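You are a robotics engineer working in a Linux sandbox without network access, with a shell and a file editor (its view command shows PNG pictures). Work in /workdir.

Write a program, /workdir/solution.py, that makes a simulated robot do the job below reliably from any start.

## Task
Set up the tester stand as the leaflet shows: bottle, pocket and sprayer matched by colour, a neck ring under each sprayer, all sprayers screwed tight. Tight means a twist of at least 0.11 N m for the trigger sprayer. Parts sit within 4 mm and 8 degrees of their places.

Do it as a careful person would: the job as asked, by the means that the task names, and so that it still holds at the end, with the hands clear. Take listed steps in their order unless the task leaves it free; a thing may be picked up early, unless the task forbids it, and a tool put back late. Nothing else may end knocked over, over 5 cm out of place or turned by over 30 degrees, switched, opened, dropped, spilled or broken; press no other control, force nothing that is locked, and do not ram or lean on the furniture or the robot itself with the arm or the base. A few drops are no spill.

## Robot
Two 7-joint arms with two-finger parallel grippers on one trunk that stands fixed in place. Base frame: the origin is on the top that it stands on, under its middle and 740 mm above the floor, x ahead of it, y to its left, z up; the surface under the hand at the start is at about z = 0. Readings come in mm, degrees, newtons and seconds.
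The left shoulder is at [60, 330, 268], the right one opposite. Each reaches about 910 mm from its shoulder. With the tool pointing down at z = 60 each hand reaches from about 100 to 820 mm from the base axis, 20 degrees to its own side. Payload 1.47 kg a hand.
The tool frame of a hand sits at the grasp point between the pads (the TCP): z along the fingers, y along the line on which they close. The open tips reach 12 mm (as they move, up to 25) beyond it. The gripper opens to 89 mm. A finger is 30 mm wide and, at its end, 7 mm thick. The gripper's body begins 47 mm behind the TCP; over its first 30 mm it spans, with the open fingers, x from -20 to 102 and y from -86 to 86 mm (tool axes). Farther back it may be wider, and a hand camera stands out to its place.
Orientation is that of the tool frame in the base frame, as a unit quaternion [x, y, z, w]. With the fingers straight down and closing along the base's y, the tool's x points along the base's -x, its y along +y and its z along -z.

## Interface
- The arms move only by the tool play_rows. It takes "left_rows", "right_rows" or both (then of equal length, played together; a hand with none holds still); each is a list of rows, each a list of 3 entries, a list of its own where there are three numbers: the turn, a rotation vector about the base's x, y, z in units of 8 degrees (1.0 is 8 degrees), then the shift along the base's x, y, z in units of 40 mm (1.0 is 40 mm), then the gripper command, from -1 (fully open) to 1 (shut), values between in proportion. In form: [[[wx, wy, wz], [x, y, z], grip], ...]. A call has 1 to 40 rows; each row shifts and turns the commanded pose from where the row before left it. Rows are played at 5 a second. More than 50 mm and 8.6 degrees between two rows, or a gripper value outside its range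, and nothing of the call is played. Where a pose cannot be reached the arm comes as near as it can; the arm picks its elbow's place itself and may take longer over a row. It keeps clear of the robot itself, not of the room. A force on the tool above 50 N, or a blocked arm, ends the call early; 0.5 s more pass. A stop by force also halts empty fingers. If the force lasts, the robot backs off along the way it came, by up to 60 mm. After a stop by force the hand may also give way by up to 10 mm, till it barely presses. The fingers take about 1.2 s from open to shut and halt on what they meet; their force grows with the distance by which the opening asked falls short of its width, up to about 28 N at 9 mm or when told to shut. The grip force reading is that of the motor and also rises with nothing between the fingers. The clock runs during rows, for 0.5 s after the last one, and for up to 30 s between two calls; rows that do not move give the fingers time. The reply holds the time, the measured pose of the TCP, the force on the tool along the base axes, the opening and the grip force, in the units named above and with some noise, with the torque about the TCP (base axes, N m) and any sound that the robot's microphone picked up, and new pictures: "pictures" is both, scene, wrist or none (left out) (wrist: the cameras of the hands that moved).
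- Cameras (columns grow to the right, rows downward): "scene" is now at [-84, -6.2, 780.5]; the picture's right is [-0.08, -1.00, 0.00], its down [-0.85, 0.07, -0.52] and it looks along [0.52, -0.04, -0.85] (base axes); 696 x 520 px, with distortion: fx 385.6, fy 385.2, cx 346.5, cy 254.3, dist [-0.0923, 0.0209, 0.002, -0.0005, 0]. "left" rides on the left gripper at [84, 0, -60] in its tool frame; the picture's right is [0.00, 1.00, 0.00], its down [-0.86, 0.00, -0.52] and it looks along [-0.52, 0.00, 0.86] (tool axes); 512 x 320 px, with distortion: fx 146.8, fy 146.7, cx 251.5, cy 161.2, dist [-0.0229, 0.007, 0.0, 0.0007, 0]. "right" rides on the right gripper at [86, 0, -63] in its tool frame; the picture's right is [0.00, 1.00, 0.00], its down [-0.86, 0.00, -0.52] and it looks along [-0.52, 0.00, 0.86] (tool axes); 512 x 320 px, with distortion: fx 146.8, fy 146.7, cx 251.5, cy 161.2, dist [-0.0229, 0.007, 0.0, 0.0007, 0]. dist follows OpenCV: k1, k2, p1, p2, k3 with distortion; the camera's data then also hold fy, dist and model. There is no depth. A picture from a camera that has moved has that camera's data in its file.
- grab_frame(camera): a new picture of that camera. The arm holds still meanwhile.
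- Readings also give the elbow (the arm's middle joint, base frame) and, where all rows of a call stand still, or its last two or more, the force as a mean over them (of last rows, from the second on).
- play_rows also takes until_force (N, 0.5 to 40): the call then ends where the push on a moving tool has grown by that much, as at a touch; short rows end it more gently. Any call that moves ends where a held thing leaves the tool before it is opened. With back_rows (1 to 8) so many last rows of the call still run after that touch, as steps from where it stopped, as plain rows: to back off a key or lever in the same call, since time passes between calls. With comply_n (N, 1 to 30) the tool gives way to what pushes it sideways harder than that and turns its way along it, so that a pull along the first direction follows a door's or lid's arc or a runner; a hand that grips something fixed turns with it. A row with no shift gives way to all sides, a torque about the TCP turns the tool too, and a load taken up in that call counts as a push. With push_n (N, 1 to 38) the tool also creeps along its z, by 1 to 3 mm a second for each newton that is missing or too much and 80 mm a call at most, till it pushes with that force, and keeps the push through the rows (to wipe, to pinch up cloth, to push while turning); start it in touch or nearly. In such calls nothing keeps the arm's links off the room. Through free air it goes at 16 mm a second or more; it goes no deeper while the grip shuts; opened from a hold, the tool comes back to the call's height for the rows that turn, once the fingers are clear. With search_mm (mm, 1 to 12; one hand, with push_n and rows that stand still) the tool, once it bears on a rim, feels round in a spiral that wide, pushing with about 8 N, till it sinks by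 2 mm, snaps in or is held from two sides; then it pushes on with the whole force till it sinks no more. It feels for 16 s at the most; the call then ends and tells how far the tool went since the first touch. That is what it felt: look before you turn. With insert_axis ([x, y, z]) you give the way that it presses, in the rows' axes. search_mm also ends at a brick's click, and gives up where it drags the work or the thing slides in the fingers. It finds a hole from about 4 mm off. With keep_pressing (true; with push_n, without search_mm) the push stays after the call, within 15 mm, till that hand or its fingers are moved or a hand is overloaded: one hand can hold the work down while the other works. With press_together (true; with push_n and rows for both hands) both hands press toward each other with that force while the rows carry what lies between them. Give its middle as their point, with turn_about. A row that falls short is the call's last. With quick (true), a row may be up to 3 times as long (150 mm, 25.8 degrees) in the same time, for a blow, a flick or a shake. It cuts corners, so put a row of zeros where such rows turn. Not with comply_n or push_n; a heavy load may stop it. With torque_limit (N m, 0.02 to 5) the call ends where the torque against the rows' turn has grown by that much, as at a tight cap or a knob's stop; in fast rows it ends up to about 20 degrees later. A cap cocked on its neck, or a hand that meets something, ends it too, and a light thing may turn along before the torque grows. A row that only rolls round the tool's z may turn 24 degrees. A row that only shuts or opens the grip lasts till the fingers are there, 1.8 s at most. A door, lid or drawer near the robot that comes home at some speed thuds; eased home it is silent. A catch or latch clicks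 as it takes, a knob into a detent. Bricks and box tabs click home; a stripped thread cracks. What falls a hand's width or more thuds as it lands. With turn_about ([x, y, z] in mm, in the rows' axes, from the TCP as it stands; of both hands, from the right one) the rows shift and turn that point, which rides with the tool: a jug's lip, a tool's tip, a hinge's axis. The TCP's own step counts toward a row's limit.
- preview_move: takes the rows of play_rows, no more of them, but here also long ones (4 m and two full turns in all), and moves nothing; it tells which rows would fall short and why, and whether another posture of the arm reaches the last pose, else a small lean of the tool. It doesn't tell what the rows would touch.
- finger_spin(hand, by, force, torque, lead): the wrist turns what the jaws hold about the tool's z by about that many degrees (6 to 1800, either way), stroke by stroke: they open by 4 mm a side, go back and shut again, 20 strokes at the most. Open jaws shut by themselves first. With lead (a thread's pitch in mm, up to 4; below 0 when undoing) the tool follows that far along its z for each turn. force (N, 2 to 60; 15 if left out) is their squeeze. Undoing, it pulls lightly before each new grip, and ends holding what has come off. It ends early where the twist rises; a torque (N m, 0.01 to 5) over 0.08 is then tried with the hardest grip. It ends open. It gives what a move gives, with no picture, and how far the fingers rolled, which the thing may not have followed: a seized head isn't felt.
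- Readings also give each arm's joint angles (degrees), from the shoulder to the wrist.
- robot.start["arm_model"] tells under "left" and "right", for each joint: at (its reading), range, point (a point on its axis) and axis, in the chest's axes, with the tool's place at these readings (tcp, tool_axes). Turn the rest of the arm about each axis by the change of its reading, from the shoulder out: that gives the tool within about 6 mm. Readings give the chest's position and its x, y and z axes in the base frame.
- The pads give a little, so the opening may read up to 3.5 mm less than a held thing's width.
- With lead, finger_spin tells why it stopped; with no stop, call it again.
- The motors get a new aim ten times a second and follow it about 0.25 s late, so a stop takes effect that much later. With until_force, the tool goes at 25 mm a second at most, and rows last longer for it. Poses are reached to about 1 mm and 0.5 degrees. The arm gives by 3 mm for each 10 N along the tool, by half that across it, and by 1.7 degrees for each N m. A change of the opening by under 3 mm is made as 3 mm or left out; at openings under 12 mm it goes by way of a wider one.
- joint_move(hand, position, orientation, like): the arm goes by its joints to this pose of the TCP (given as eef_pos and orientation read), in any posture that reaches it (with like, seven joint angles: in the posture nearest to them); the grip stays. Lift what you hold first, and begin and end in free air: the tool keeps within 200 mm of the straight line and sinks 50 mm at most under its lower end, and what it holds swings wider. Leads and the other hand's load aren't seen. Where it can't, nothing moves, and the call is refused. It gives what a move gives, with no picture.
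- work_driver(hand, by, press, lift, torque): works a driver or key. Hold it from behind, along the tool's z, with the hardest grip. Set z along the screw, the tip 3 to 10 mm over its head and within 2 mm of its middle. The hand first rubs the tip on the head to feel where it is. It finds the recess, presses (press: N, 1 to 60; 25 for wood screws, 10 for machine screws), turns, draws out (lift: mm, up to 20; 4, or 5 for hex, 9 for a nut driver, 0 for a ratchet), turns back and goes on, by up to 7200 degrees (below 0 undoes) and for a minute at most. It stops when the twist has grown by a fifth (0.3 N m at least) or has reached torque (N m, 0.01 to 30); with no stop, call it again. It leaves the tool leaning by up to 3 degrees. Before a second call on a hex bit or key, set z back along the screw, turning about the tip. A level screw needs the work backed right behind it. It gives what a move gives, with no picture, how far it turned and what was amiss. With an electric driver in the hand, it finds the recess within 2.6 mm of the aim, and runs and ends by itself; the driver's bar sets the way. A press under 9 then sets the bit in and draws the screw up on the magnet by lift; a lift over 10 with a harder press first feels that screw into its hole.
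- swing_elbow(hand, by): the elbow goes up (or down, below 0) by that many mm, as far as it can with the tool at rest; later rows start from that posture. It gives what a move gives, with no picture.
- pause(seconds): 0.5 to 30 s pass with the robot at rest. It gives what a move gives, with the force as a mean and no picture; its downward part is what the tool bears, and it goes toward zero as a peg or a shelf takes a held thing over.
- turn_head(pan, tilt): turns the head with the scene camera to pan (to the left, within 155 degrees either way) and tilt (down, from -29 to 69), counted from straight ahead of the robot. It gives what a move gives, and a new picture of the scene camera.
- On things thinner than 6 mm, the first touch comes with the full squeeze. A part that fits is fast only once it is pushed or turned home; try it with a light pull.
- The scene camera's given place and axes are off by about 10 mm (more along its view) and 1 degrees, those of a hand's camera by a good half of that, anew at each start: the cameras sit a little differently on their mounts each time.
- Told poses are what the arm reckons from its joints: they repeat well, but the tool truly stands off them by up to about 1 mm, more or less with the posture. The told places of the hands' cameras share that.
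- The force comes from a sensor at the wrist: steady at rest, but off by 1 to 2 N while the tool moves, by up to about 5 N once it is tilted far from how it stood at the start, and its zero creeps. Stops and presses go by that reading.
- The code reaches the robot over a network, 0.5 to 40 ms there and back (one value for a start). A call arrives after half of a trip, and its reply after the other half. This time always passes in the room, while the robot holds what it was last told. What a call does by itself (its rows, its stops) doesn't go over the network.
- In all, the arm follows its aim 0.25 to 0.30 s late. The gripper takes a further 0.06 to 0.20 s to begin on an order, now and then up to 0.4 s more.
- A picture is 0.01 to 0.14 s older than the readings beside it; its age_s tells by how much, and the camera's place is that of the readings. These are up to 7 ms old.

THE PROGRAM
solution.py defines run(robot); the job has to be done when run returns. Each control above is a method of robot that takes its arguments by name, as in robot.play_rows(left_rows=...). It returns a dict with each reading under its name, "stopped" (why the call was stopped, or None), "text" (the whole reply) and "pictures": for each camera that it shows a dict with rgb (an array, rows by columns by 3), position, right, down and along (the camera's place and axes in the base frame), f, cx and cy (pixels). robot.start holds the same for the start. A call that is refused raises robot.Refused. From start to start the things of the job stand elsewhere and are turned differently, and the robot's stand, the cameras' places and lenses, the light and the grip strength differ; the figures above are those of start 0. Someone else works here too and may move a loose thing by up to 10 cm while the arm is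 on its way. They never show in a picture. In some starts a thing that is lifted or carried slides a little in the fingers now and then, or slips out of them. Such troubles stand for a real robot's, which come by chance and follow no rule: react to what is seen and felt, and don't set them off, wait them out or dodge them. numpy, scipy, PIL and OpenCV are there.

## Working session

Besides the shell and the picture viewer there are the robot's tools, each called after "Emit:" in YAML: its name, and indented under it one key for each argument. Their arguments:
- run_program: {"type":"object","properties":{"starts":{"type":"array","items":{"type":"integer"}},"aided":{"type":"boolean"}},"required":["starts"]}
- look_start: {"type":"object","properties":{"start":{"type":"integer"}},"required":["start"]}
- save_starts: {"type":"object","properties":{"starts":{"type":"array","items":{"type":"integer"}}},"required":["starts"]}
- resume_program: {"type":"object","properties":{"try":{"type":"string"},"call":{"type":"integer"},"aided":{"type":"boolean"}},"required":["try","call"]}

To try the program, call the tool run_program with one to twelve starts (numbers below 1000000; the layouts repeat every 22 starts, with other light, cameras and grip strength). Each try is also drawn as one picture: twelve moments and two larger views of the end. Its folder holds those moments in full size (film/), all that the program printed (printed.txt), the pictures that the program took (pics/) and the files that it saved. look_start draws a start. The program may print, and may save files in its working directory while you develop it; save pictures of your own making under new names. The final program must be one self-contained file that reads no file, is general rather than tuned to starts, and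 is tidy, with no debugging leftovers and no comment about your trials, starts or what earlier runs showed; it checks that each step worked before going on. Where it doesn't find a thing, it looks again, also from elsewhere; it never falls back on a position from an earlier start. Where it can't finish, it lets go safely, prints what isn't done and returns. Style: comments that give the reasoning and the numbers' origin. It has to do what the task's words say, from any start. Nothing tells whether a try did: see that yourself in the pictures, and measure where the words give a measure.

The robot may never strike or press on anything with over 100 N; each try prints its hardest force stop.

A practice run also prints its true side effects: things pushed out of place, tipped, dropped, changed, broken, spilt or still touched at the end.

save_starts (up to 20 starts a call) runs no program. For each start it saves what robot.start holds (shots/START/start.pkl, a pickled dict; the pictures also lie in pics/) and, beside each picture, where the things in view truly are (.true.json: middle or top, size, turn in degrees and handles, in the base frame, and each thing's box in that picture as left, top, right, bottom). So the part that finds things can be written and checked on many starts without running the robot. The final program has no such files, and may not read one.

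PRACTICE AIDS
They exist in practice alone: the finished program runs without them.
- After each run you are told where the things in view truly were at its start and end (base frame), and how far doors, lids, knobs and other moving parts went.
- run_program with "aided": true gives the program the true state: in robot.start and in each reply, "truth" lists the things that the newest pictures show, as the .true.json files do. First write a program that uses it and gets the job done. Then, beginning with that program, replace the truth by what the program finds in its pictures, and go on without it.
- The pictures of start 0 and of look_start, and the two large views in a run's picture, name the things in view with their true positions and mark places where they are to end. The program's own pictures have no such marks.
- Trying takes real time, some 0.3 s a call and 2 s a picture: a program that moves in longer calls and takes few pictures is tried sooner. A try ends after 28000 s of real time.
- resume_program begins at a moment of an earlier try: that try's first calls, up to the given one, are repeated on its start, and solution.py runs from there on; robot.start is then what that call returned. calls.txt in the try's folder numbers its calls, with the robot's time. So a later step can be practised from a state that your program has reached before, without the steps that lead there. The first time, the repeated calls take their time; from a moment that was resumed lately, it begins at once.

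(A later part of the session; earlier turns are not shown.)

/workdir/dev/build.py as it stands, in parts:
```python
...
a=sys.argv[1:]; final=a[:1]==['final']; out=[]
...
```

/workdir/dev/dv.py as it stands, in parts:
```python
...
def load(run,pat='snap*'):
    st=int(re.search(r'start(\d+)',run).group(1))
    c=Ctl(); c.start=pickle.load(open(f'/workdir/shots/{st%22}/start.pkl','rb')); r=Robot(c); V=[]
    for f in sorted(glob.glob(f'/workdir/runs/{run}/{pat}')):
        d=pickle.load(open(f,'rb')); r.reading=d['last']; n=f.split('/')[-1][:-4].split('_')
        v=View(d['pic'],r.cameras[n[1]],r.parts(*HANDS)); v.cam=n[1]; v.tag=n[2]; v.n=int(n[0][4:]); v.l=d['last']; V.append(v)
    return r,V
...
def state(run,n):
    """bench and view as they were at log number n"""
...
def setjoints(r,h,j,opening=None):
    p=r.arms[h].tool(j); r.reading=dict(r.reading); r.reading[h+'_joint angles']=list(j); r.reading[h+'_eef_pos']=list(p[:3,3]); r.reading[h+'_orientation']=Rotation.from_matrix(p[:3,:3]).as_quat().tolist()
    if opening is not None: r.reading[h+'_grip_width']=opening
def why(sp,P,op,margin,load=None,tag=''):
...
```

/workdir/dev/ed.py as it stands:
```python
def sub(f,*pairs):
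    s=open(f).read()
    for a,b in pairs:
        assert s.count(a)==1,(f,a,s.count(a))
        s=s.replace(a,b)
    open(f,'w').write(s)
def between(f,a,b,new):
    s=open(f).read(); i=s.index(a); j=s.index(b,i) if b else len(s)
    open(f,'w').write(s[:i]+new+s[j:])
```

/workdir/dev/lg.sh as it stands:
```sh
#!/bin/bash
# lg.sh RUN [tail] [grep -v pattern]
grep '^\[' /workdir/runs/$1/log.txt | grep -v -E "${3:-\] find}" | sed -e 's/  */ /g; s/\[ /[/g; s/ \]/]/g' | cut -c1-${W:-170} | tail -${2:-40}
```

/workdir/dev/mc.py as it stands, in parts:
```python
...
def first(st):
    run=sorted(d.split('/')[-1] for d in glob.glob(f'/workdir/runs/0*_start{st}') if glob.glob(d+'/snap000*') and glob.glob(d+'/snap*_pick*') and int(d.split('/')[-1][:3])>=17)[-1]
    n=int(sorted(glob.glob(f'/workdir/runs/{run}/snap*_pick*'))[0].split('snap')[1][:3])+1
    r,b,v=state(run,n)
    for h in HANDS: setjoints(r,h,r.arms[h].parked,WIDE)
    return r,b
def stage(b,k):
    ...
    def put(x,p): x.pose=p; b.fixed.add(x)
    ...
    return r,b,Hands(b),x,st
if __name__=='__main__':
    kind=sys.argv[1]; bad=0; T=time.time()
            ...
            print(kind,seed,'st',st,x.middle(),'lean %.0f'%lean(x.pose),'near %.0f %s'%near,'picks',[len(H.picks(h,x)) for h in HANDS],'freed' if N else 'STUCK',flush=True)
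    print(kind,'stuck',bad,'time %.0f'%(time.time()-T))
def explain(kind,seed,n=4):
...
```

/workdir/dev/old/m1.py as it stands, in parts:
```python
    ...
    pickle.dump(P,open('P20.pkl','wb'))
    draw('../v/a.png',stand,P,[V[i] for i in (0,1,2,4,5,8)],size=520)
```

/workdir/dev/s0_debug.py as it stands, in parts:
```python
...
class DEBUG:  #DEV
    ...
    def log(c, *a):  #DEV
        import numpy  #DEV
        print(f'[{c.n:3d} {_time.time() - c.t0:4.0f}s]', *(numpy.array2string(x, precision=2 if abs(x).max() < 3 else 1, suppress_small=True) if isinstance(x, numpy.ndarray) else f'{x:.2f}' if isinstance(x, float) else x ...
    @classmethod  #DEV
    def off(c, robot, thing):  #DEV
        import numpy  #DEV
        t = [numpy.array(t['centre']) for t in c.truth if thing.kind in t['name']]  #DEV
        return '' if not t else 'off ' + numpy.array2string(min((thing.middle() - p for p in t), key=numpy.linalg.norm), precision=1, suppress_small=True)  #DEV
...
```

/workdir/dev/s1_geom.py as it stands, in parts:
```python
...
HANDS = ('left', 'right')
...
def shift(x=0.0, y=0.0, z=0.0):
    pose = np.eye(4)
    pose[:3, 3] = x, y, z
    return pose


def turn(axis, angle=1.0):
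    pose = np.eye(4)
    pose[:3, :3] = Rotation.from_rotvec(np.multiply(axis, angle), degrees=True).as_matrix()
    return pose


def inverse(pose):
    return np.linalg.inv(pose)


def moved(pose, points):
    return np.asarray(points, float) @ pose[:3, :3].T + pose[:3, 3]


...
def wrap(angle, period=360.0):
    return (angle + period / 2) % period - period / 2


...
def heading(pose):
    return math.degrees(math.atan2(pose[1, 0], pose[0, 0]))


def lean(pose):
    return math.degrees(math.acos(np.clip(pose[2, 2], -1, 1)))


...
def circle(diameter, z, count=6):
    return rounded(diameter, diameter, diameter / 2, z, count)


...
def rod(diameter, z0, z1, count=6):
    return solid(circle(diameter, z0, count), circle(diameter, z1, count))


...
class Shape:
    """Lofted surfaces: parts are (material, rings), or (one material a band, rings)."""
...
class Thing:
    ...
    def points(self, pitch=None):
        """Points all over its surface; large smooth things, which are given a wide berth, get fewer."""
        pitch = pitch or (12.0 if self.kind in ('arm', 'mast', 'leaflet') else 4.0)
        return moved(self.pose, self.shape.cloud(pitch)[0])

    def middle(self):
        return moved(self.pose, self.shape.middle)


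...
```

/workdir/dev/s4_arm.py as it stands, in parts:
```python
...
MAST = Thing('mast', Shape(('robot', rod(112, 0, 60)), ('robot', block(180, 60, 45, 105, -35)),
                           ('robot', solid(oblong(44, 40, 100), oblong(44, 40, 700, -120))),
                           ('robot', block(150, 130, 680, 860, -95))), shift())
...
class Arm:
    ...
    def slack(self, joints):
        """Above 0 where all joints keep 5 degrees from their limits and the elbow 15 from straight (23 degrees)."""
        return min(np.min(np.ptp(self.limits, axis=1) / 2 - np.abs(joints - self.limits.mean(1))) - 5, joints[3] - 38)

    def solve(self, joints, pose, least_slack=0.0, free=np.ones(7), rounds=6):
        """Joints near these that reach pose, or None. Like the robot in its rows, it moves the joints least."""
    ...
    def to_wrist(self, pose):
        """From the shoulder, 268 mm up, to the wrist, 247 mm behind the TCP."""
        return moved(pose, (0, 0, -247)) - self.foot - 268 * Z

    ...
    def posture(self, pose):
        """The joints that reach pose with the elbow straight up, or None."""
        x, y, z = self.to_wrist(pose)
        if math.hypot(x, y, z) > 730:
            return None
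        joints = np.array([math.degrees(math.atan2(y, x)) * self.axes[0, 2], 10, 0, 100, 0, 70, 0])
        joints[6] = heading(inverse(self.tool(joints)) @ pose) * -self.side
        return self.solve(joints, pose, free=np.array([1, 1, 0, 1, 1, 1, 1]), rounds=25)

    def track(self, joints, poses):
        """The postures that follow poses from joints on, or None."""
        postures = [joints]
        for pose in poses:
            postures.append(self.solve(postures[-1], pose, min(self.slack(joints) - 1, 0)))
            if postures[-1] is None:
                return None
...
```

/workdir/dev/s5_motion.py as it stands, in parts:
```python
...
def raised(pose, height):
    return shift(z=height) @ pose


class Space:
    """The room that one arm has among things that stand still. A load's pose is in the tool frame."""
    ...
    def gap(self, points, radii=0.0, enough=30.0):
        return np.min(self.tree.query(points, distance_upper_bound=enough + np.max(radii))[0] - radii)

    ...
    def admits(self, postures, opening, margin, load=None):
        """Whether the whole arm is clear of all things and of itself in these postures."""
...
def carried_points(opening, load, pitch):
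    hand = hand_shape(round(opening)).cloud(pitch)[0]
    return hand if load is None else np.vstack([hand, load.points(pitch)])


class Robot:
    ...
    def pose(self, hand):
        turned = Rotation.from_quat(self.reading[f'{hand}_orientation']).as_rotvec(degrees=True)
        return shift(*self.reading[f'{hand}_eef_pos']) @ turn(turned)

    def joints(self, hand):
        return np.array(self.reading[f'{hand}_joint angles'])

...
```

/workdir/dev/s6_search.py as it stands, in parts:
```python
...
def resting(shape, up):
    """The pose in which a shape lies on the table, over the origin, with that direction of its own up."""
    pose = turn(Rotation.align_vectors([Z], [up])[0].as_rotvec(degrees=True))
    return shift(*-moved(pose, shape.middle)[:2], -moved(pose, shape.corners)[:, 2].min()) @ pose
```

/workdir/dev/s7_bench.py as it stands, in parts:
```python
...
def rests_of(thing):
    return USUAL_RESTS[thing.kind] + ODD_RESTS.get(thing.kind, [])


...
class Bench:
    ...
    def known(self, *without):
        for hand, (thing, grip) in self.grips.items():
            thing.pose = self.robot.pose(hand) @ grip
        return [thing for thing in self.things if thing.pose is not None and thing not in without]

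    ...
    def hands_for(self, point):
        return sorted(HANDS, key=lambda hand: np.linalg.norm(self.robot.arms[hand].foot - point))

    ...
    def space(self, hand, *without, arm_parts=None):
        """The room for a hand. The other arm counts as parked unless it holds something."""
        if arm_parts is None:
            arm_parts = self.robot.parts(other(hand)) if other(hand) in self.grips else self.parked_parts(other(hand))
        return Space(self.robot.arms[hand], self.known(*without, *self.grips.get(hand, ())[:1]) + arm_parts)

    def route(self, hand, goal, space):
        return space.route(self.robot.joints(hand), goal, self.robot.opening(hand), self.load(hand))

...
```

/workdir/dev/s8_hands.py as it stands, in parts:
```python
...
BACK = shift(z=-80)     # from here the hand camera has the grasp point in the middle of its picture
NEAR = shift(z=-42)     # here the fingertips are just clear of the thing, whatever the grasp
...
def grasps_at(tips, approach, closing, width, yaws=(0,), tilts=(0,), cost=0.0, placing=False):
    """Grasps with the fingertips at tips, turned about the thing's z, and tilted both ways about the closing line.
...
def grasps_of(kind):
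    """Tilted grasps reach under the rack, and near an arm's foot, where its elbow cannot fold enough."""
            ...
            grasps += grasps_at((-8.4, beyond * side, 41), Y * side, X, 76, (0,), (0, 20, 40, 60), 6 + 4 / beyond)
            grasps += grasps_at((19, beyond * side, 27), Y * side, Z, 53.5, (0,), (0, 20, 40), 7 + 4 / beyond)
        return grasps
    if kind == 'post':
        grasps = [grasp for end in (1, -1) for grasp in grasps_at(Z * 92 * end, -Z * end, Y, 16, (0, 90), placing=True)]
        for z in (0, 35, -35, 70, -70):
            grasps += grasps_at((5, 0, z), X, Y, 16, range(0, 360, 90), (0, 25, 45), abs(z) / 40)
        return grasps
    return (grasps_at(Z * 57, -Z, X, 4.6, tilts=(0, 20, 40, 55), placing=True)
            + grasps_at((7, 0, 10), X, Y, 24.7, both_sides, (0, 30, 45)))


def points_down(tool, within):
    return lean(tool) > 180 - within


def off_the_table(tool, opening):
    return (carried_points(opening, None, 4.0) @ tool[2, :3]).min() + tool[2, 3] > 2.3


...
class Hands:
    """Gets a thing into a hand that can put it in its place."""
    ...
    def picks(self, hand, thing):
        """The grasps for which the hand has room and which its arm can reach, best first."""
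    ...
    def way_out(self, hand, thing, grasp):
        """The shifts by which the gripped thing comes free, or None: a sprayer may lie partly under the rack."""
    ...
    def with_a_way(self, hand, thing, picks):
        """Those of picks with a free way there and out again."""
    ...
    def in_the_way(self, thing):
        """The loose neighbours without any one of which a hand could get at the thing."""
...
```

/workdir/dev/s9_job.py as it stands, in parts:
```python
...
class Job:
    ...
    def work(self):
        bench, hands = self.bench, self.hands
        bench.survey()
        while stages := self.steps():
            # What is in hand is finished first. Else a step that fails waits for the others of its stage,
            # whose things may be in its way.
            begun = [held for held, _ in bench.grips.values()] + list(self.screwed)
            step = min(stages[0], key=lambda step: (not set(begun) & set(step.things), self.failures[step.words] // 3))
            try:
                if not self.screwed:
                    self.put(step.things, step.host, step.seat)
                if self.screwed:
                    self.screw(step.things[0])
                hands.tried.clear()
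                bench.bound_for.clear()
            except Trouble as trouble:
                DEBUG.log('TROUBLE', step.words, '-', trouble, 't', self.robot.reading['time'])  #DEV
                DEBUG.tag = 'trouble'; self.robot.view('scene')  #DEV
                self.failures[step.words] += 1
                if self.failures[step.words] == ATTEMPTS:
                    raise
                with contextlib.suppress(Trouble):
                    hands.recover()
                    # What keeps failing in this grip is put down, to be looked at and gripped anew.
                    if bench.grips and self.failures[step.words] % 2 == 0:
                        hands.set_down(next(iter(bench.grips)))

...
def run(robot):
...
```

View /workdir/runs/030_start18/film.png

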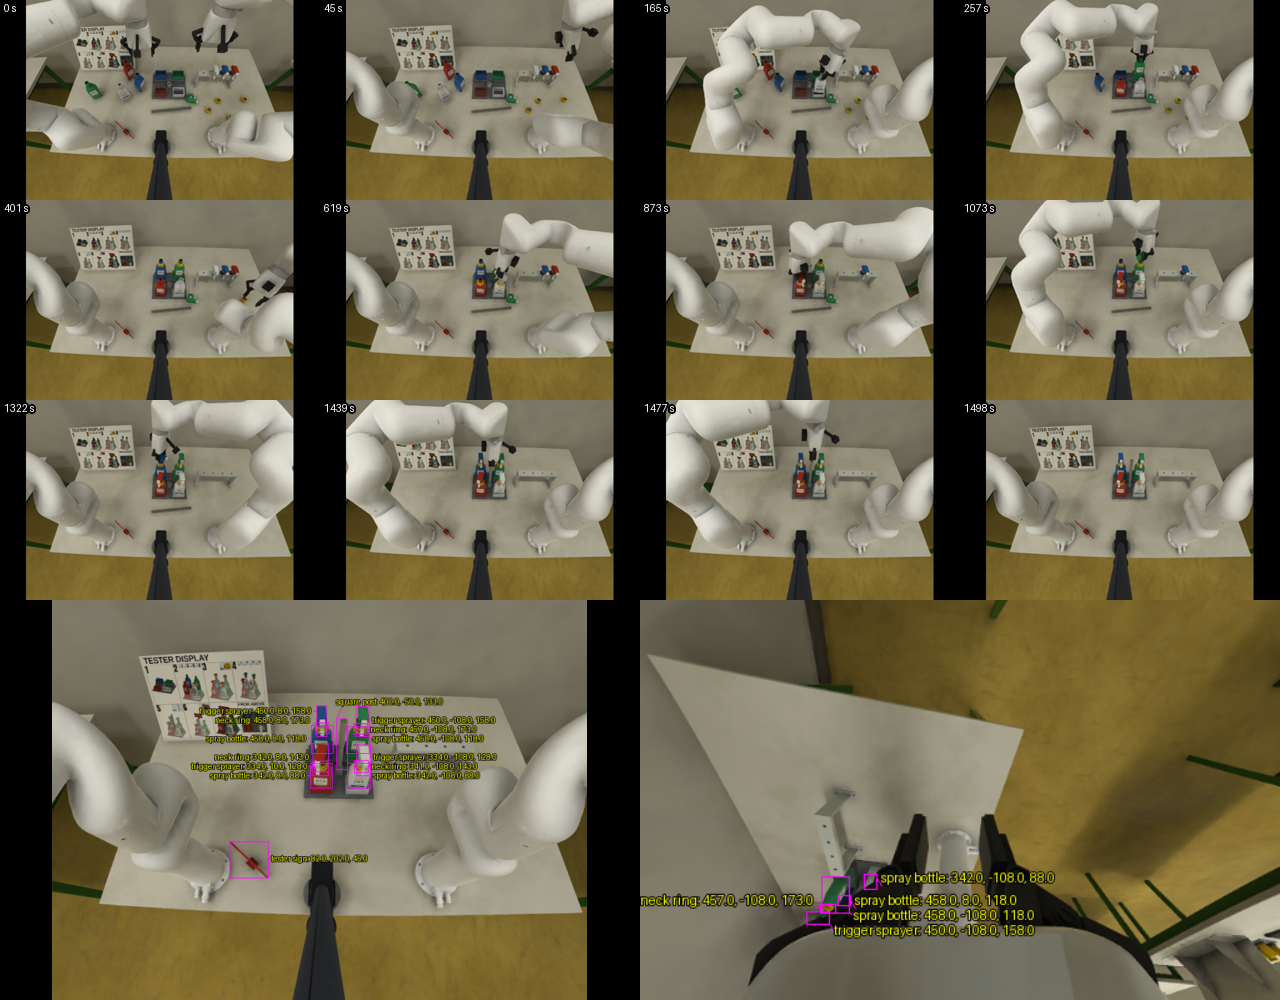

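```bash
cd /workdir/dev; export OMP_NUM_THREADS=1; python - <<E
from dv import *
import json
im=np.full((1000,1700,3),255,np.uint8); P=lambda x,y:(int(850-y),int(830-x))
col={'bottle':(200,100,0),'ring':(0,180,220),'post':(100,100,100),'sign':(0,0,220),'sprayer':(0,160,0)}
for st in range(22):
    T={}
    for f in glob.glob(f'../shots/{st}/pics/*.true.json'):
        for t in json.load(open(f))['things']: T[(t['name'],tuple(np.round(t['centre'])))]=t
    for t in T.values():
        for k,c in col.items():
            if k in t['name']:
                x,y,z=t['centre']
                if k=='sprayer' and z>50: continue
                cv2.circle(im,P(x,y),6,c,-1); cv2.putText(im,str(st),P(x,y-7),0,.4,c,1)
for y in (330,-330): cv2.circle(im,P(60,y),70,(0,0,0),2)
cv2.circle(im,P(0,0),56,(0,0,0),2)
for x in range(0,800,100): cv2.line(im,P(x,800),P(x,-800),(220,220,220)); cv2.putText(im,str(x),P(x,840),0,.5,(0,0,0))
for y in range(-800,900,100): cv2.line(im,P(-100,y),P(700,y),(220,220,220)); cv2.putText(im,str(y),P(-120,y+15),0,.5,(0,0,0))
cv2.imwrite('../v/a.png',im[100:])
E
```

```text
(no output)
```

View /workdir/v/a.png

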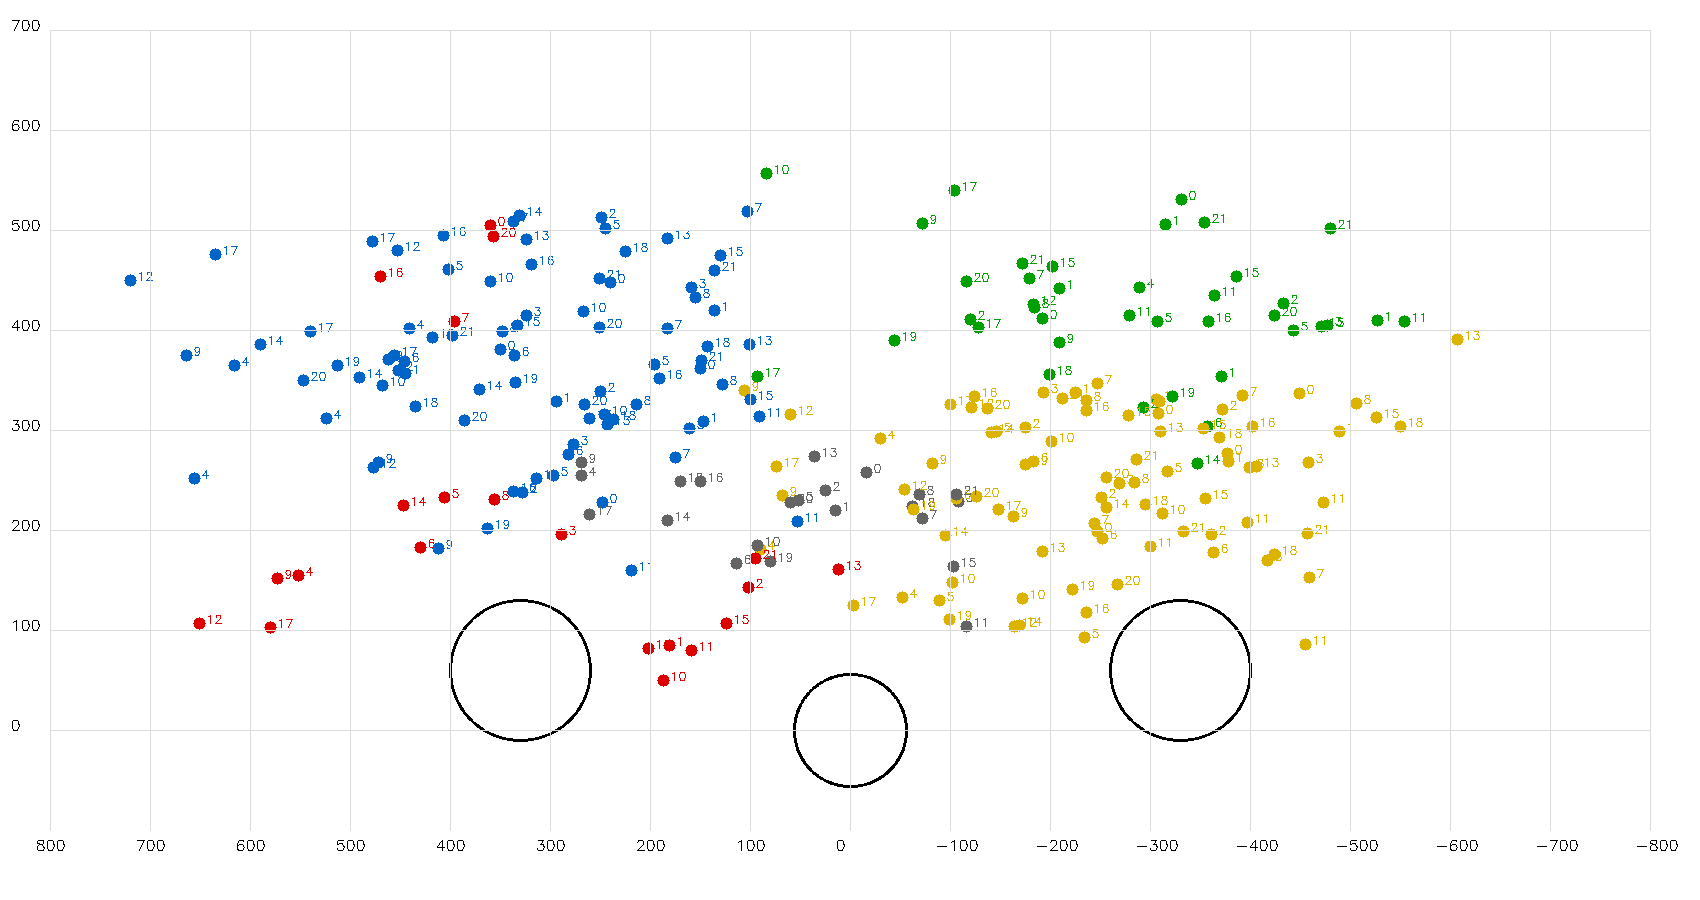

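```bash
cd /workdir/dev; export OMP_NUM_THREADS=1; cat > mc2.py <<'E'
# upright things close to an arm's foot
from mc import *
def case2(kind,seed):
    g=np.random.default_rng(seed); st=(0,3,4,5,7,8,9,10,11,12,13)[seed%11]; r,b=first(st)
    x=stage(b,{'bottle':g.integers(4),'ring':4+g.integers(4),'post':12,'sign':13}[kind]); foot=r.arms['right' if kind=='ring' else 'left'].foot
    sp=Space(None,b.known(x)+[MAST]+[Thing('f',Shape(('robot',rod(140,0,200))),shift(*a.foot)) for a in r.arms.values()])
    while True:
        p=foot+moved(turn(Z,g.uniform(-110,110)),X*g.uniform(95,260)); q=shift(*p)@turn(Z,g.uniform(0,360))@resting(x.shape,rests_of(x)[0][0])
        if sp.gap(x.put(q).points())>6 and p[0]>30: break
    x.pose=q; return r,b,Hands(b),x,st,foot
if __name__=='__main__':
    kind=sys.argv[1]; bad=0; T=time.time()
    for seed in range(int(sys.argv[2]),int(sys.argv[3])):
        r,b,H,x,st,foot=case2(kind,seed)
        if not any(any(H.with_a_way(h,x,H.picks(h,x))) for h in b.hands_for(x.middle())):
            N=H.in_the_way(x); bad+=not N; d=x.middle()-foot
            print(kind,seed,x.middle()[:2],'r %.0f'%np.hypot(*d[:2]),'rel yaw %.0f'%wrap(heading(x.pose)-math.degrees(math.atan2(d[1],d[0])),180),'picks',[len(H.picks(h,x)) for h in HANDS],'freed' if N else 'STUCK',flush=True)
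    print(kind,'stuck',bad,'time %.0f'%(time.time()-T))
E
(python mc2.py sign 0 80 > /tmp/a.txt &) ; python mc2.py ring 0 50; sleep 5; cat /tmp/a.txt
```

```text
ring 0 [ 124.4 -408.6] r 102 rel yaw 57 picks [0, 1] STUCK
ring 8 [ 159.6 -382.9] r 113 rel yaw 20 picks [0, 7] freed
ring 29 [  74.4 -427.4] r 98 rel yaw 43 picks [0, 0] STUCK
ring 30 [ 166.3 -359.6] r 110 rel yaw 49 picks [0, 5] STUCK
ring 43 [  42.1 -426.7] r 98 rel yaw 42 picks [0, 0] STUCK
ring stuck 4 time 75
sign 31 [ 41.4 124.8] r 206 rel yaw 85 picks [0, 6] STUCK
sign 79 [256.8 339. ] r 197 rel yaw 37 picks [0, 0] STUCK
sign stuck 2 time 58
```

```bash
cd /workdir/dev; export OMP_NUM_THREADS=1; python - <<'E'
from mc2 import *
for kind,seed in (('ring',0),('ring',29),('ring',30),('ring',43),('sign',79),('sign',31)):
    r,b,H,x,st,foot=case2(kind,seed); print(kind,seed,x.middle(),sorted([(round(cdist(t.points(),x.points()).min()),t.name) for t in b.known(x)])[:2])
    for h in HANDS:
        arm=r.arms[h]; sp=b.space(h,x); c=collections.Counter()
        for g in grasps_of(kind):
            tool=x.pose@g.pose
            if not (points_down(tool,68) and off_the_table(tool,g.width)): continue
            j=arm.posture(tool); c[f'{180-lean(tool):.0f}', 'noik' if j is None else 'gap' if sp.gap(moved(tool,carried_points(min(g.width+12,88),None,4.)),enough=12)<=3.5 else 'ok' if sp.admits([j],g.width+12,3) else 'arm']+=1
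        print('  ',h,{k:v for k,v in c.items() if k[1]!='noik'})
        for p in H.picks(h,x)[:3]:
            tool=x.pose@p.grasp.pose; j=arm.posture(tool)
            if why(sp,[j],p.opening,3,None,'at'):
                print('     out',H.way_out(h,x,p.grasp),[ (arm.posture(q), bool(b.space(h).route(r.joints(h),q,p.opening))) for q in (tool@BACK,raised(tool@NEAR,40))])
E
```

```text
ring 0 [ 124.4 -408.6    9. ] [(176, 'ring'), (255, 'rack')]
   left {('28', 'gap'): 19, ('15', 'gap'): 17, ('45', 'gap'): 10, ('58', 'gap'): 9}
   right {('45', 'arm'): 1}
   at 0/1 [  3.  -11.6   0.  175.5 -26.7  59.  169.8] column -14 arm inf (ball 9) hand 110.9 at [ 319.6 -448.    14.4] zmin 6 xmax 254
ring 29 [  74.4 -427.4    9. ] [(143, 'ring'), (254, 'rack')]
   left {('28', 'gap'): 18, ('15', 'gap'): 13, ('58', 'gap'): 9, ('45', 'gap'): 9}
   right {}
ring 30 [ 166.3 -359.6    9. ] [(15, 'ring'), (86, 'ring')]
   left {('0', 'gap'): 22, ('28', 'gap'): 24, ('15', 'gap'): 27, ('58', 'gap'): 11, ('45', 'gap'): 12}
   right {('28', 'arm'): 2, ('28', 'ok'): 1, ('45', 'gap'): 1}
   at 0/1 [-13.8 -20.3   0.  174.9  -1.2  53.4  -1.1] column 26 arm 7 (ball 27) hand 14.1 at [ 189.1 -395.    14.4] zmin 7 xmax 303
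   at 0/1 [-20.7 -20.5   0.  175.1   3.5  53.4   3.2] column 22 arm -4 (ball 27) hand 12.0 at [ 288.8 -424.8  113.9] zmin 7 xmax 296
   at 0/1 [-20.7 -20.5   0.  175.1   3.5  53.4   3.2] column 20 arm -4 (ball 27) hand 12.0 at [ 288.8 -424.8  113.9] zmin 5 xmax 296
ring 43 [  42.1 -426.7    9. ] [(321, 'rack'), (345, 'red sprayer')]
   left {('28', 'gap'): 17, ('15', 'gap'): 13, ('58', 'gap'): 9, ('45', 'gap'): 9}
   right {}
sign 79 [256.8 339.   44.5] [(16, 'stand'), (21, 'red bottle')]
   left {('40', 'gap'): 2, ('55', 'gap'): 2, ('20', 'gap'): 2}
   right {('0', 'gap'): 2, ('40', 'gap'): 2, ('55', 'gap'): 2, ('20', 'gap'): 2}
sign 31 [ 41.4 124.8  44.5] [(246, 'stand'), (253, 'white sprayer')]
   left {('55', 'gap'): 1, ('20', 'gap'): 1, ('40', 'gap'): 1}
   right {('0', 'arm'): 2, ('40', 'gap'): 3, ('55', 'gap'): 3, ('20', 'gap'): 1, ('20', 'arm'): 2}
   at 0/1 [ 92.3  10.3   0.  130.9   0.   38.8  12.2] column 173 arm -10 (ball 24) hand 29.7 at [ 41.  260.  125.7] zmin 57 xmax 104
   at 0/1 [ 90.5  23.5   0.  108.7   3.8  67.5   8.3] column 215 arm -21 (ball 26) hand 5.9 at [ 50.4 260.  125.7] zmin 57 xmax 108
   at 0/1 [ 90.8   3.    0.  148.3 -22.    9.7  31.8] column 131 arm -7 (ball 24) hand 12.6 at [  5.5  20.  182.4] zmin 57 xmax 101
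```

```bash
cd /workdir/dev; export OMP_NUM_THREADS=1; python - <<'E'
from mc2 import *
r,b,H,x,st,foot=case2('ring',29); arm=r.arms['right']; sp=b.space('right',x)
for g in grasps_of('ring'):
    tool=x.pose@g.pose
    if not (points_down(tool,68) and off_the_table(tool,g.width)) or np.linalg.norm(arm.to_wrist(tool))<270: continue
    X_,Y_,Z_=arm.to_wrist(tool); j=np.array([math.degrees(math.atan2(Y_,X_))*arm.axes[0,2],10,0,100,0,70,0]); j[6]=heading(inverse(arm.tool(j))@tool)*-arm.side
    s=arm.solve(j,tool,least_slack=-99,free=np.array([1,1,0,1,1,1,1]),rounds=40)
    print(f'{180-lean(tool):.0f}',arm.to_wrist(tool),s,s is not None and sp.admits([s],52,3))
E
```

```text
58 [ 186.9 -233.2 -108.7] [-52.4  12.3   0.  156.1 -12.9  69.3 177. ] True
45 [ 158.3 -210.6  -62.8] [-54.9  -3.2   0.  166.3 -13.4  61.3 174.5] False
58 [ 216.2 -183.9 -108.7] [-42.1  10.7   0.  158.9 -17.2  67.9 176.4] False
58 [ 231.7 -128.8 -108.7] [-31.5   8.7   0.  162.4 -21.5  66.2 176.2] False
58 [-189.5 -178.8 -108.7] [-134.     8.2    0.   163.3   22.4   65.8 -176.2] False
58 [-161.4 -228.8 -108.7] [-123.3   10.3    0.   159.6   18.2   67.5 -176.3] False
58 [-121.4 -269.9 -108.7] [-113.    12.     0.   156.6   13.8   69.  -176.8] False
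58 [ -72.2 -299.1 -108.7] [-102.8   13.2    0.   154.4    9.4   70.2 -177.6] True
45 [ -57.8 -265.6  -62.8] [-101.    -1.9    0.   164.7    9.8   61.9 -175.9] True
58 [ -17.  -314.7 -108.7] [ -92.7   14.     0.   152.9    5.    71.  -178.7] True
45 [ -11.8 -278.6  -62.8] [ -91.8   -0.9    0.   163.4    5.2   62.4 -177.8] True
58 [  40.3 -315.4 -108.7] [ -82.7   14.3    0.   152.4    0.5   71.3 -179.9] True
45 [  36.  -279.2  -62.8] [ -82.6   -0.5    0.   162.9    0.5   62.6 -179.8] True
58 [  95.9 -301.3 -108.7] [-72.7  14.1   0.  152.7  -4.   71.1 178.9] True
45 [  82.4 -267.4  -62.8] [-73.4  -0.7   0.  163.2  -4.1  62.5 178.2] True
58 [ 145.9 -273.2 -108.7] [-62.6  13.5   0.  154.   -8.4  70.4 177.8] True
45 [ 124.  -244.   -62.8] [-64.2  -1.6   0.  164.3  -8.8  62.  176.3] True
```

```bash
cd /workdir/dev; export OMP_NUM_THREADS=1; python - <<'E'
from ed import *
sub('s4_arm.py',("""        \"\"\"The joints that reach pose with the elbow straight up, or None.\"\"\"""","""        \"\"\"The joints that reach pose with the elbow up, or None.\"\"\""""),
("""        joints[6] = heading(inverse(self.tool(joints)) @ pose) * -self.side
        return self.solve(joints, pose, free=np.array([1, 1, 0, 1, 1, 1, 1]), rounds=25)
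""","""        joints[6] = heading(inverse(self.tool(joints)) @ pose) * -self.side
        others = np.array([1, 1, 0, 1, 1, 1, 1])
        upright = self.solve(joints, pose, -20, others, 25)
        if upright is None or self.slack(upright) > 0:
            return upright
        # The last joint cannot make a full turn; leaning the elbow to one side bridges the gap.
        leaning = (self.solve(upright + (1 - others) * lean, pose, 0, others, 25) for lean in (20, -20, 35, -35))
        return next((joints for joints in leaning if joints is not None), None)
"""))
sub('s8_hands.py',("""    return (grasps_at(Z * 57, -Z, X, 4.6, tilts=(0, 20, 40, 55), placing=True)
""","""    return (grasps_at(Z * 57, -Z, X, 4.6, tilts=(0, 20, 30, 40, 55), placing=True)
            + [grasp for y in (25, -25, 48, -48) for grasp in grasps_at((0, y, 62), -Z, X, 4.6, (0,), (0, 15, 30, 45), 1)]
"""))
E
cat > t12.py <<'E'
from mc2 import *
def test(r,b,H,x):
    t=time.time()
    for h in HANDS:
        p=next(H.with_a_way(h,x,H.picks(h,x)),None)
        if p: tool=x.pose@p.grasp.pose; print('  ',h,f'tilt {180-lean(tool):.0f}',p.grasp.placing,r.arms[h].posture(tool))
    print('   %.0fs'%(time.time()-t))
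for kind,seed in (('ring',0),('ring',29),('ring',30),('ring',43),('sign',31)):
    r,b,H,x,st,foot=case2(kind,seed); print(kind,seed); test(r,b,H,x)
r,b,v=state('030_start18',72); print(18); setjoints(r,'left',r.arms['left'].parked); test(r,b,Hands(b),b.sign)
E
python t12.py
```

```text
ring 0
   right tilt 58 False [-100.7   17.6   35.   152.5   -3.7   71.1 -169.2]
   1s
ring 29
   2s
ring 30
   3s
ring 43
   2s
sign 31
   left tilt 15 False [ 95.3 -41.    0.  173.8  -1.3  62.1  -3.8]
   5s
18
   left tilt 30 True [103.  -32.9   0.  171.8 -13.9  69.  -18.4]
   6s
```

```bash
cd /workdir/dev; export OMP_NUM_THREADS=1; sed -i 's/for lean in (20, -20, 35, -35))/for lean in (25, -25, 50, -50))/' s4_arm.py; python t12.py; python - <<'E'
from mc2 import *
for seed in (29,43):
  r,b,H,x,st,foot=case2('ring',seed); h='right'; arm=r.arms[h]; sp=b.space(h,x)
  for p in H.picks(h,x)[:4]:
    tool=x.pose@p.grasp.pose; j=arm.posture(tool); print(seed,j)
    if why(sp,[j],p.opening,3,None,'at'):
        print('     out',H.way_out(h,x,p.grasp),[ (arm.posture(q), bool(b.space(h).route(r.joints(h),q,p.opening))) for q in (tool@BACK,raised(tool@NEAR,40))])
E
```

```text
ring 0
   right tilt 58 False [-107.8   23.9   50.   151.3  -15.3   74.  -163.3]
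   2s
ring 29
   right tilt 58 False [-137.7   23.6   50.   151.9  -15.7   73.7 -163.6]
   1s
ring 30
   right tilt 58 False [-107.2   19.1   50.   157.3    3.1   66.  -162.1]
   3s
ring 43
   right tilt 58 False [-157.    23.4   50.   151.9  -15.3   73.7 -163.6]
   1s
sign 31
   left tilt 15 False [ 95.3 -41.    0.  173.8  -1.3  62.1  -3.8]
   right tilt 0 False [  91.7   13.6    0.   125.3    0.    41.1 -168.4]
   4s
18
   left tilt 30 True [103.  -32.9   0.  171.8 -13.9  69.  -18.4]
   7s
29 [-137.7   23.6   50.   151.9  -15.7   73.7 -163.6]
     out [array([ 0.,  0., 10.])] [(array([-133.8,   22.8,   50. ,  138.9,  -11.4,   85.9, -165.8]), True), (None, False)]
29 [-127.5   23.3   50.   151.9  -19.7   74.8 -165.2]
     out [array([ 0.,  0., 10.])] [(array([-122.6,   22.4,   50. ,  139.1,  -14.4,   86.6, -167.8]), True), (None, False)]
29 [-147.9   23.    50.   152.7  -11.3   72.  -162.5]
     out [array([ 0.,  0., 10.])] [(array([-145. ,   22.1,   50. ,  139.7,   -7.9,   84.6, -164.4]), False), (None, False)]
29 [-117.3   22.3   50.   153.   -23.3   75.2 -167.2]
     out [array([ 0.,  0., 10.])] [(array([ -9.3,  20.8, -50. , 141.2,   4.9,  83.2, 163.8]), True), (None, False)]
43 [-157.    23.4   50.   151.9  -15.3   73.7 -163.6]
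     out [array([ 0.,  0., 10.])] [(array([-153.2,   22.6,   50. ,  138.9,  -11.1,   85.9, -165.8]), True), (None, False)]
43 [-146.8   23.2   50.   152.   -19.3   74.8 -165.2]
     out [array([ 0.,  0., 10.])] [(array([-142. ,   22.3,   50. ,  139.1,  -14.2,   86.6, -167.8]), False), (None, False)]
43 [-167.2   22.8   50.   152.8  -10.9   71.9 -162.6]
     out [array([ 0.,  0., 10.])] [(array([-164.4,   21.9,   50. ,  139.8,   -7.6,   84.5, -164.4]), True), (None, False)]
43 [-136.7   22.2   50.   152.9  -23.    75.2 -167.2]
     out [array([ 0.,  0., 10.])] [(array([-28.7,  20.8, -50. , 141. ,   5.1,  83.4, 163.9]), True), (None, False)]
```

```bash
cd /workdir/dev; export OMP_NUM_THREADS=1; W=150 ./lg.sh 030_start20 200 'stroke|tighten|find|back off' | awk '/dropped/{f=1} f' | head -18; python - <<'E'
from dv import *
r,b,v=state('030_start20',27); print(v.cam,list(b.grips),r.joints('left'))
import subprocess; print(subprocess.run("grep -n -E 'TROUBLE|dropped' ../runs/027_start11/log.txt | head -4 | cut -c1-150",shell=True,capture_output=True,text=True).stdout)
E
```

```text
[23 278s] dropped [423.3 478. 346.6] [([403.0, 251.0, 80.0], 0), ([280.0, 609.0, 32.0], 90), ([342.0, 108.0, 88.0], 0), ([342.0, -8.0, 88.0], 0)]
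[26 291s] pick green bottle left [211.4 571.7 38.5] tilt 60 46 2.33
[27 300s] see green bottle [-0.65 0.02 -0.03] 0.77 off [-0.4 0.1 -0.2]
[27 306s] gripped green bottle 22.70 [-0.2 0.1 0.2] [0.08 -0.07 -0.02]
[27 308s] way out [3.8 3.2 0.]
[27 316s] no way left [461.9 -14.8 241.7]
[27 321s] no way left [461.9 -14.8 241.7]
[27 326s] no way left [461.9 -14.8 241.7]
[27 331s] no way left [461.9 -14.8 241.7]
[27 336s] TROUBLE the green bottle in its pocket - the left hand has no free way to where it is needed t 291.80
[28 342s] set down green bottle [140. 0. 0.] lean 0
[28 361s] pick green bottle left [140.2 0.3 154.1] tilt 0 46 0.00
[29 365s] see green bottle [0.86 0.19 0.02] 0.72 off [-0.1 0.4 -0.1]
[29 370s] gripped green bottle 23.20 [-0.1 0.4 0.3] [0.89 -0.51 -0.27]
[30 383s] held green bottle [1.05 -0.26 -0.65] [0.06 0.43 0.03] 0.66 1 off [-0.2 -0.2 0.1] off [0.3 -0.4 0.8]
[30 383s] line up stand [-0.09 -0.26 -0.04] 0.86 miss 2.94 
[30 394s] lowered [0.78 0.05 1.27] [0.2 0.3 0.4]
[31 397s] placed green bottle [-0.78 1.01 0.04] [0.04 -0.2 0.22] 0.74 off [-0.5 0.5 -0.2] t 349.20
left [] [-113.1  -10.1   -3.5  171.6   66.2   64.9 -126.1]
76:[ 38  673s] TROUBLE a ring on the white bottle - the right hand was stopped (right hand): the held thing left the tool; the commanded pose is now t
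77:[ 39  678s]   dropped [ 175.5 -447.1  251.3] [([357.0, -43.0, 173.0], 0), ([358.0, -159.0, 173.0], 0), ([241.0, -43.0, 143.0], 0), ([41.0, -414.0, 
79:[ 42  694s] TROUBLE a ring on the white bottle - no hand can get at the ring t 441.70
80:[ 43  704s] TROUBLE a ring on the white bottle - no hand can get at the ring t 448.50
```

```bash
cd /workdir/dev; export OMP_NUM_THREADS=1; sed -n 78p ../runs/027_start11/log.txt | cut -c1-120; python - <<'E'
from dv import *
r,b,v=state('027_start11',43); H=Hands(b)
for x in b.rings:
  if x in b.fixed: continue
  print(x.middle(),lean(x.pose))
  for h in HANDS:
    P=H.picks(h,x); p=next(H.with_a_way(h,x,P),None); print(h,len(P),p and r.arms[h].posture(x.pose@p.grasp.pose))
    if not p:
        for q in P[:4]: why(b.space(h,x),[r.arms[h].posture(x.pose@q.grasp.pose)],q.opening,3,None,'at')
E
python build.py resume 027_start11 43
```

```text
[ 42  692s] find ring [  40.5 -413.7   17.9] lean 101 [0.76 0.45 0.55 0.61 0.59 0.45 0.49 0.58 0.56 0.38 0.09 0.  ] off 
[  40.5 -413.7   17.9] 100.5725950330131
left 0 None
right 6 [ -92.8   15.4   25.   153.3  -17.6   74.7 -165.2]
resume at call ['257']
2147 lines
```

```bash
cd /workdir/dev; python - <<'E'
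from ed import *
sub('s0_debug.py',("""file=open('log.txt', 'a'))  #DEV
""","""file=open('log.txt', 'a'))  #DEV
        c.left -= a[0] == 'placed'  #DEV
        if c.left == 0: c.left = -1; raise KeyError('enough')  #DEV
    left = -1  #DEV
"""))
sub('build.py',("""    calls=[""","""    text+=''.join(x+'\\n' for x in a[3:])
    calls=["""))
E
python build.py resume 027_start11 43 'DEBUG.left = 1'; tail -2 ../solution.py | cut -c1-80
```

```text
resume at call ['257']
2151 lines
DEBUG.saved = b'gASVGBUAAAAAAAB9lCiMBXBvc2VzlF2UKF2UKF2UKEc/7//8bP9PeUc/Xj++XoZi
DEBUG.left = 1
```

Emit:
resume_program:
  try: "027_start11"
  call: 257
  aided: true

```text
start 11: the program crashed; ended at 568 s after 64 calls; force stops 0; side effects: none; picture: runs/032_start11/film.png
truly, at the start (base frame, mm): spray bottle middle [209.0, 53.0, 80.0], turned -132.0 degrees; neck ring middle [184.0, -300.0, 9.0], turned 159.0 degrees; spray bottle middle [252.0, 314.0, 80.0], turned -92.0 degrees; neck ring middle [208.0, -397.0, 9.0], turned -81.0 degrees; spray bottle middle [314.0, 91.0, 80.0], turned -62.0 degrees; neck ring middle [228.0, -473.0, 9.0], turned 104.0 degrees; spray bottle middle [160.0, 219.0, 80.0], turned -118.0 degrees; neck ring middle [86.0, -455.0, 9.0], turned 6.0 degrees; square post middle [104.0, -116.0, 8.0], turned -92.0 degrees; tester sign middle [80.0, 159.0, 45.0], turned 74.0 degrees; trigger sprayer middle [322.0, -430.0, 96.0], turned -90.0 degrees; trigger sprayer middle [415.0, -279.0, 15.0], turned -53.0 degrees; trigger sprayer middle [409.0, -554.0, 18.0], turned -153.0 degrees; trigger sprayer middle [435.0, -364.0, 18.0], turned -124.0 degrees
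truly, at the end (base frame, mm): spray bottle middle [358.0, -43.0, 118.0], turned -89.0 degrees; neck ring middle [357.0, -43.0, 173.0], turned 172.0 degrees; spray bottle middle [358.0, -158.0, 118.0], turned -92.0 degrees; neck ring middle [358.0, -159.0, 173.0], turned 45.0 degrees; spray bottle middle [242.0, -42.0, 88.0], turned -91.0 degrees; neck ring middle [241.0, -43.0, 143.0], turned -91.0 degrees; spray bottle middle [242.0, -158.0, 88.0], turned -87.0 degrees; neck ring middle [242.0, -158.0, 143.0], turned -72.0 degrees; square post middle [104.0, -116.0, 8.0], turned -92.0 degrees; tester sign middle [80.0, 159.0, 45.0], turned 74.0 degrees; trigger sprayer middle [322.0, -430.0, 96.0], turned -90.0 degrees; trigger sprayer middle [415.0, -279.0, 15.0], turned -53.0 degrees; trigger sprayer middle [409.0, -554.0, 18.0], turned -153.0 degrees; trigger sprayer middle [435.0, -364.0, 18.0], turned -124.0 degrees
Traceback (most recent call last):
  File "solution.py", line 2143, in run
    job.work()
    ~~~~~~~~^^
  File "solution.py", line 2107, in work
    self.put(step.things, step.host, step.seat)
    ~~~~~~~~^^^^^^^^^^^^^^^^^^^^^^^^^^^^^^^^^^^
  File "solution.py", line 1970, in put
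    self.check(hand, thing, goal)
    ~~~~~~~~~~^^^^^^^^^^^^^^^^^^^
  File "solution.py", line 1979, in check
    DEBUG.log('placed', thing.name, thing.middle() - thing.put(goal).middle(), rotvec(thing.pose @ inverse(goal)), quality, DEBUG.off(self.robot, thing), 't', self.robot.reading['time'])  #DEV
    ~~~~~~~~~^^^^^^^^^^^^^^^^^^^^^^^^^^^^^^^^^^^^^^^^^^^^^^^^^^^^^^^^^^^^^^^^^^^^^^^^^^^^^^^^^^^^^^^^^^^^^^^^^^^^^^^^^^^^^^^^^^^^^^^^^^^^^^^^^^^^^^^^^^^^^^^^^^^^^^^^^^^^^^^^^^^^^^^^^^^^^
  File "solution.py", line 17, in log
    if c.left == 0: c.left = -1; raise KeyError('enough')  #DEV
                                 ^^^^^^^^^^^^^^^^^^^^^^^^
KeyError: 'enough'
```

```bash
cd /workdir/dev; W=150 ./lg.sh 032_start11 30 'xxx'; sed -i "s/raise KeyError('enough')/raise DEBUG.Enough()/; s/    left = -1  #DEV/    left = -1  #DEV\n    class Enough(Exception): pass  #DEV/" s0_debug.py; python - <<'E'
from ed import *
sub('s9_job.py',("""    except Trouble as trouble:
        left =""","""    except DEBUG.Enough: pass  #DEV
    except Trouble as trouble:
        left ="""))
E
```

```text
[43 355s] pick ring right [59.5 -438.6 35.6] tilt 61 40 3.00
[44 364s] see ring [0.16 -1.03 -0.05] 0.75 off [-0.3 -0.7 -0.1]
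[44 369s] gripped ring 18.00 [-0.7 -0.3 -0.2] [0.16 0.38 -0.2]
[44 373s] way out [90. 0. 0.]
[44 388s] set down ring [264.5 84.5 14.3] lean 45
[47 441s] find ring [259.2 75.6 9.] lean 0 [0.73 0.45 0.41 0.44 0.4 0.38 0.39 0.44 0.36 0.31] off [-0.8 -0.4 0.]
[47 443s] pick ring left [262.3 75.6 30.] tilt 15 61.50 1.00
[48 450s] see ring [0.24 0.77 -0.] 0.76 off [-0.6 0.3 0.]
[48 455s] gripped ring 36.30 [-0.1 0.1 0.1] [-0.2 -0.38 0.28]
[49 464s] held ring [0.32 -0.03 -0.2] [0.01 -0.17 -0.01] 0.80 1 off [0.1 -0.5 -0.3] off [0.2 -0.9 -0.2]
[49 464s] line up white bottle [0.14 -0.27 0.02] 0.69 miss 0.59 off [-0.2 -0.2 -0.2]
[49 473s] lowered [1.01 -0.7 -0.26] [-0.1 0.1 0.6]
[50 477s] placed ring [0.92 -0.52 0.] [-0.01 -0.04 -0.04] 0.74 off [0.5 -0.4 0.] t 559.30
```

```bash
cd /workdir/dev; python build.py resume 030_start16 55 'DEBUG.left = 1' '_s = Job.screw' 'def _t(self, sprayer):' '    self.screwed[sprayer] += 14 * (not self.undone[sprayer]); _s(self, sprayer)' 'Job.screw = _t'
```

```text
resume at call ['631']
2157 lines
```

Emit:
resume_program:
  try: "030_start16"
  call: 631
  aided: true

```text
start 16: the program ran to its end; ended at 1862 s after 416 calls; force stops 0; side effects: none; picture: runs/033_start16/film.png
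truly, at the start (base frame, mm): spray bottle middle [352.0, 191.0, 80.0], turned -171.0 degrees; neck ring middle [334.0, -124.0, 9.0], turned 127.0 degrees; spray bottle middle [495.0, 407.0, 80.0], turned -1.0 degrees; neck ring middle [320.0, -236.0, 9.0], turned -75.0 degrees; spray bottle middle [466.0, 319.0, 80.0], turned -130.0 degrees; neck ring middle [118.0, -236.0, 9.0], turned 11.0 degrees; spray bottle middle [239.0, 337.0, 80.0], turned -1.0 degrees; neck ring middle [304.0, -402.0, 9.0], turned -10.0 degrees; square post middle [249.0, 150.0, 8.0], turned -103.0 degrees; tester sign middle [454.0, 470.0, 45.0], turned -179.0 degrees; trigger sprayer middle [422.0, -280.0, 96.0], turned -90.0 degrees; trigger sprayer middle [422.0, -160.0, 96.0], turned -90.0 degrees; trigger sprayer middle [409.0, -358.0, 18.0], turned -135.0 degrees; trigger sprayer middle [422.0, -220.0, 96.0], turned -90.0 degrees
truly, at the end (base frame, mm): spray bottle middle [458.0, 108.0, 118.0], turned -93.0 degrees; neck ring middle [459.0, 107.0, 173.0], turned 54.0 degrees; spray bottle middle [458.0, -8.0, 118.0], turned -92.0 degrees; neck ring middle [458.0, -8.0, 173.0], turned -136.0 degrees; spray bottle middle [342.0, 108.0, 88.0], turned -92.0 degrees; neck ring middle [343.0, 107.0, 143.0], turned 15.0 degrees; spray bottle middle [342.0, -8.0, 88.0], turned -93.0 degrees; neck ring middle [342.0, -8.0, 143.0], turned 37.0 degrees; square post middle [249.0, 150.0, 8.0], turned -103.0 degrees; tester sign middle [454.0, 470.0, 45.0], turned -179.0 degrees; trigger sprayer middle [450.0, 107.0, 158.0], turned -87.0 degrees; trigger sprayer middle [450.0, -9.0, 158.0], turned -89.0 degrees; trigger sprayer middle [334.0, 108.0, 128.0], turned -92.0 degrees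; trigger sprayer middle [334.0, -8.0, 128.0], turned -87.0 degrees
```

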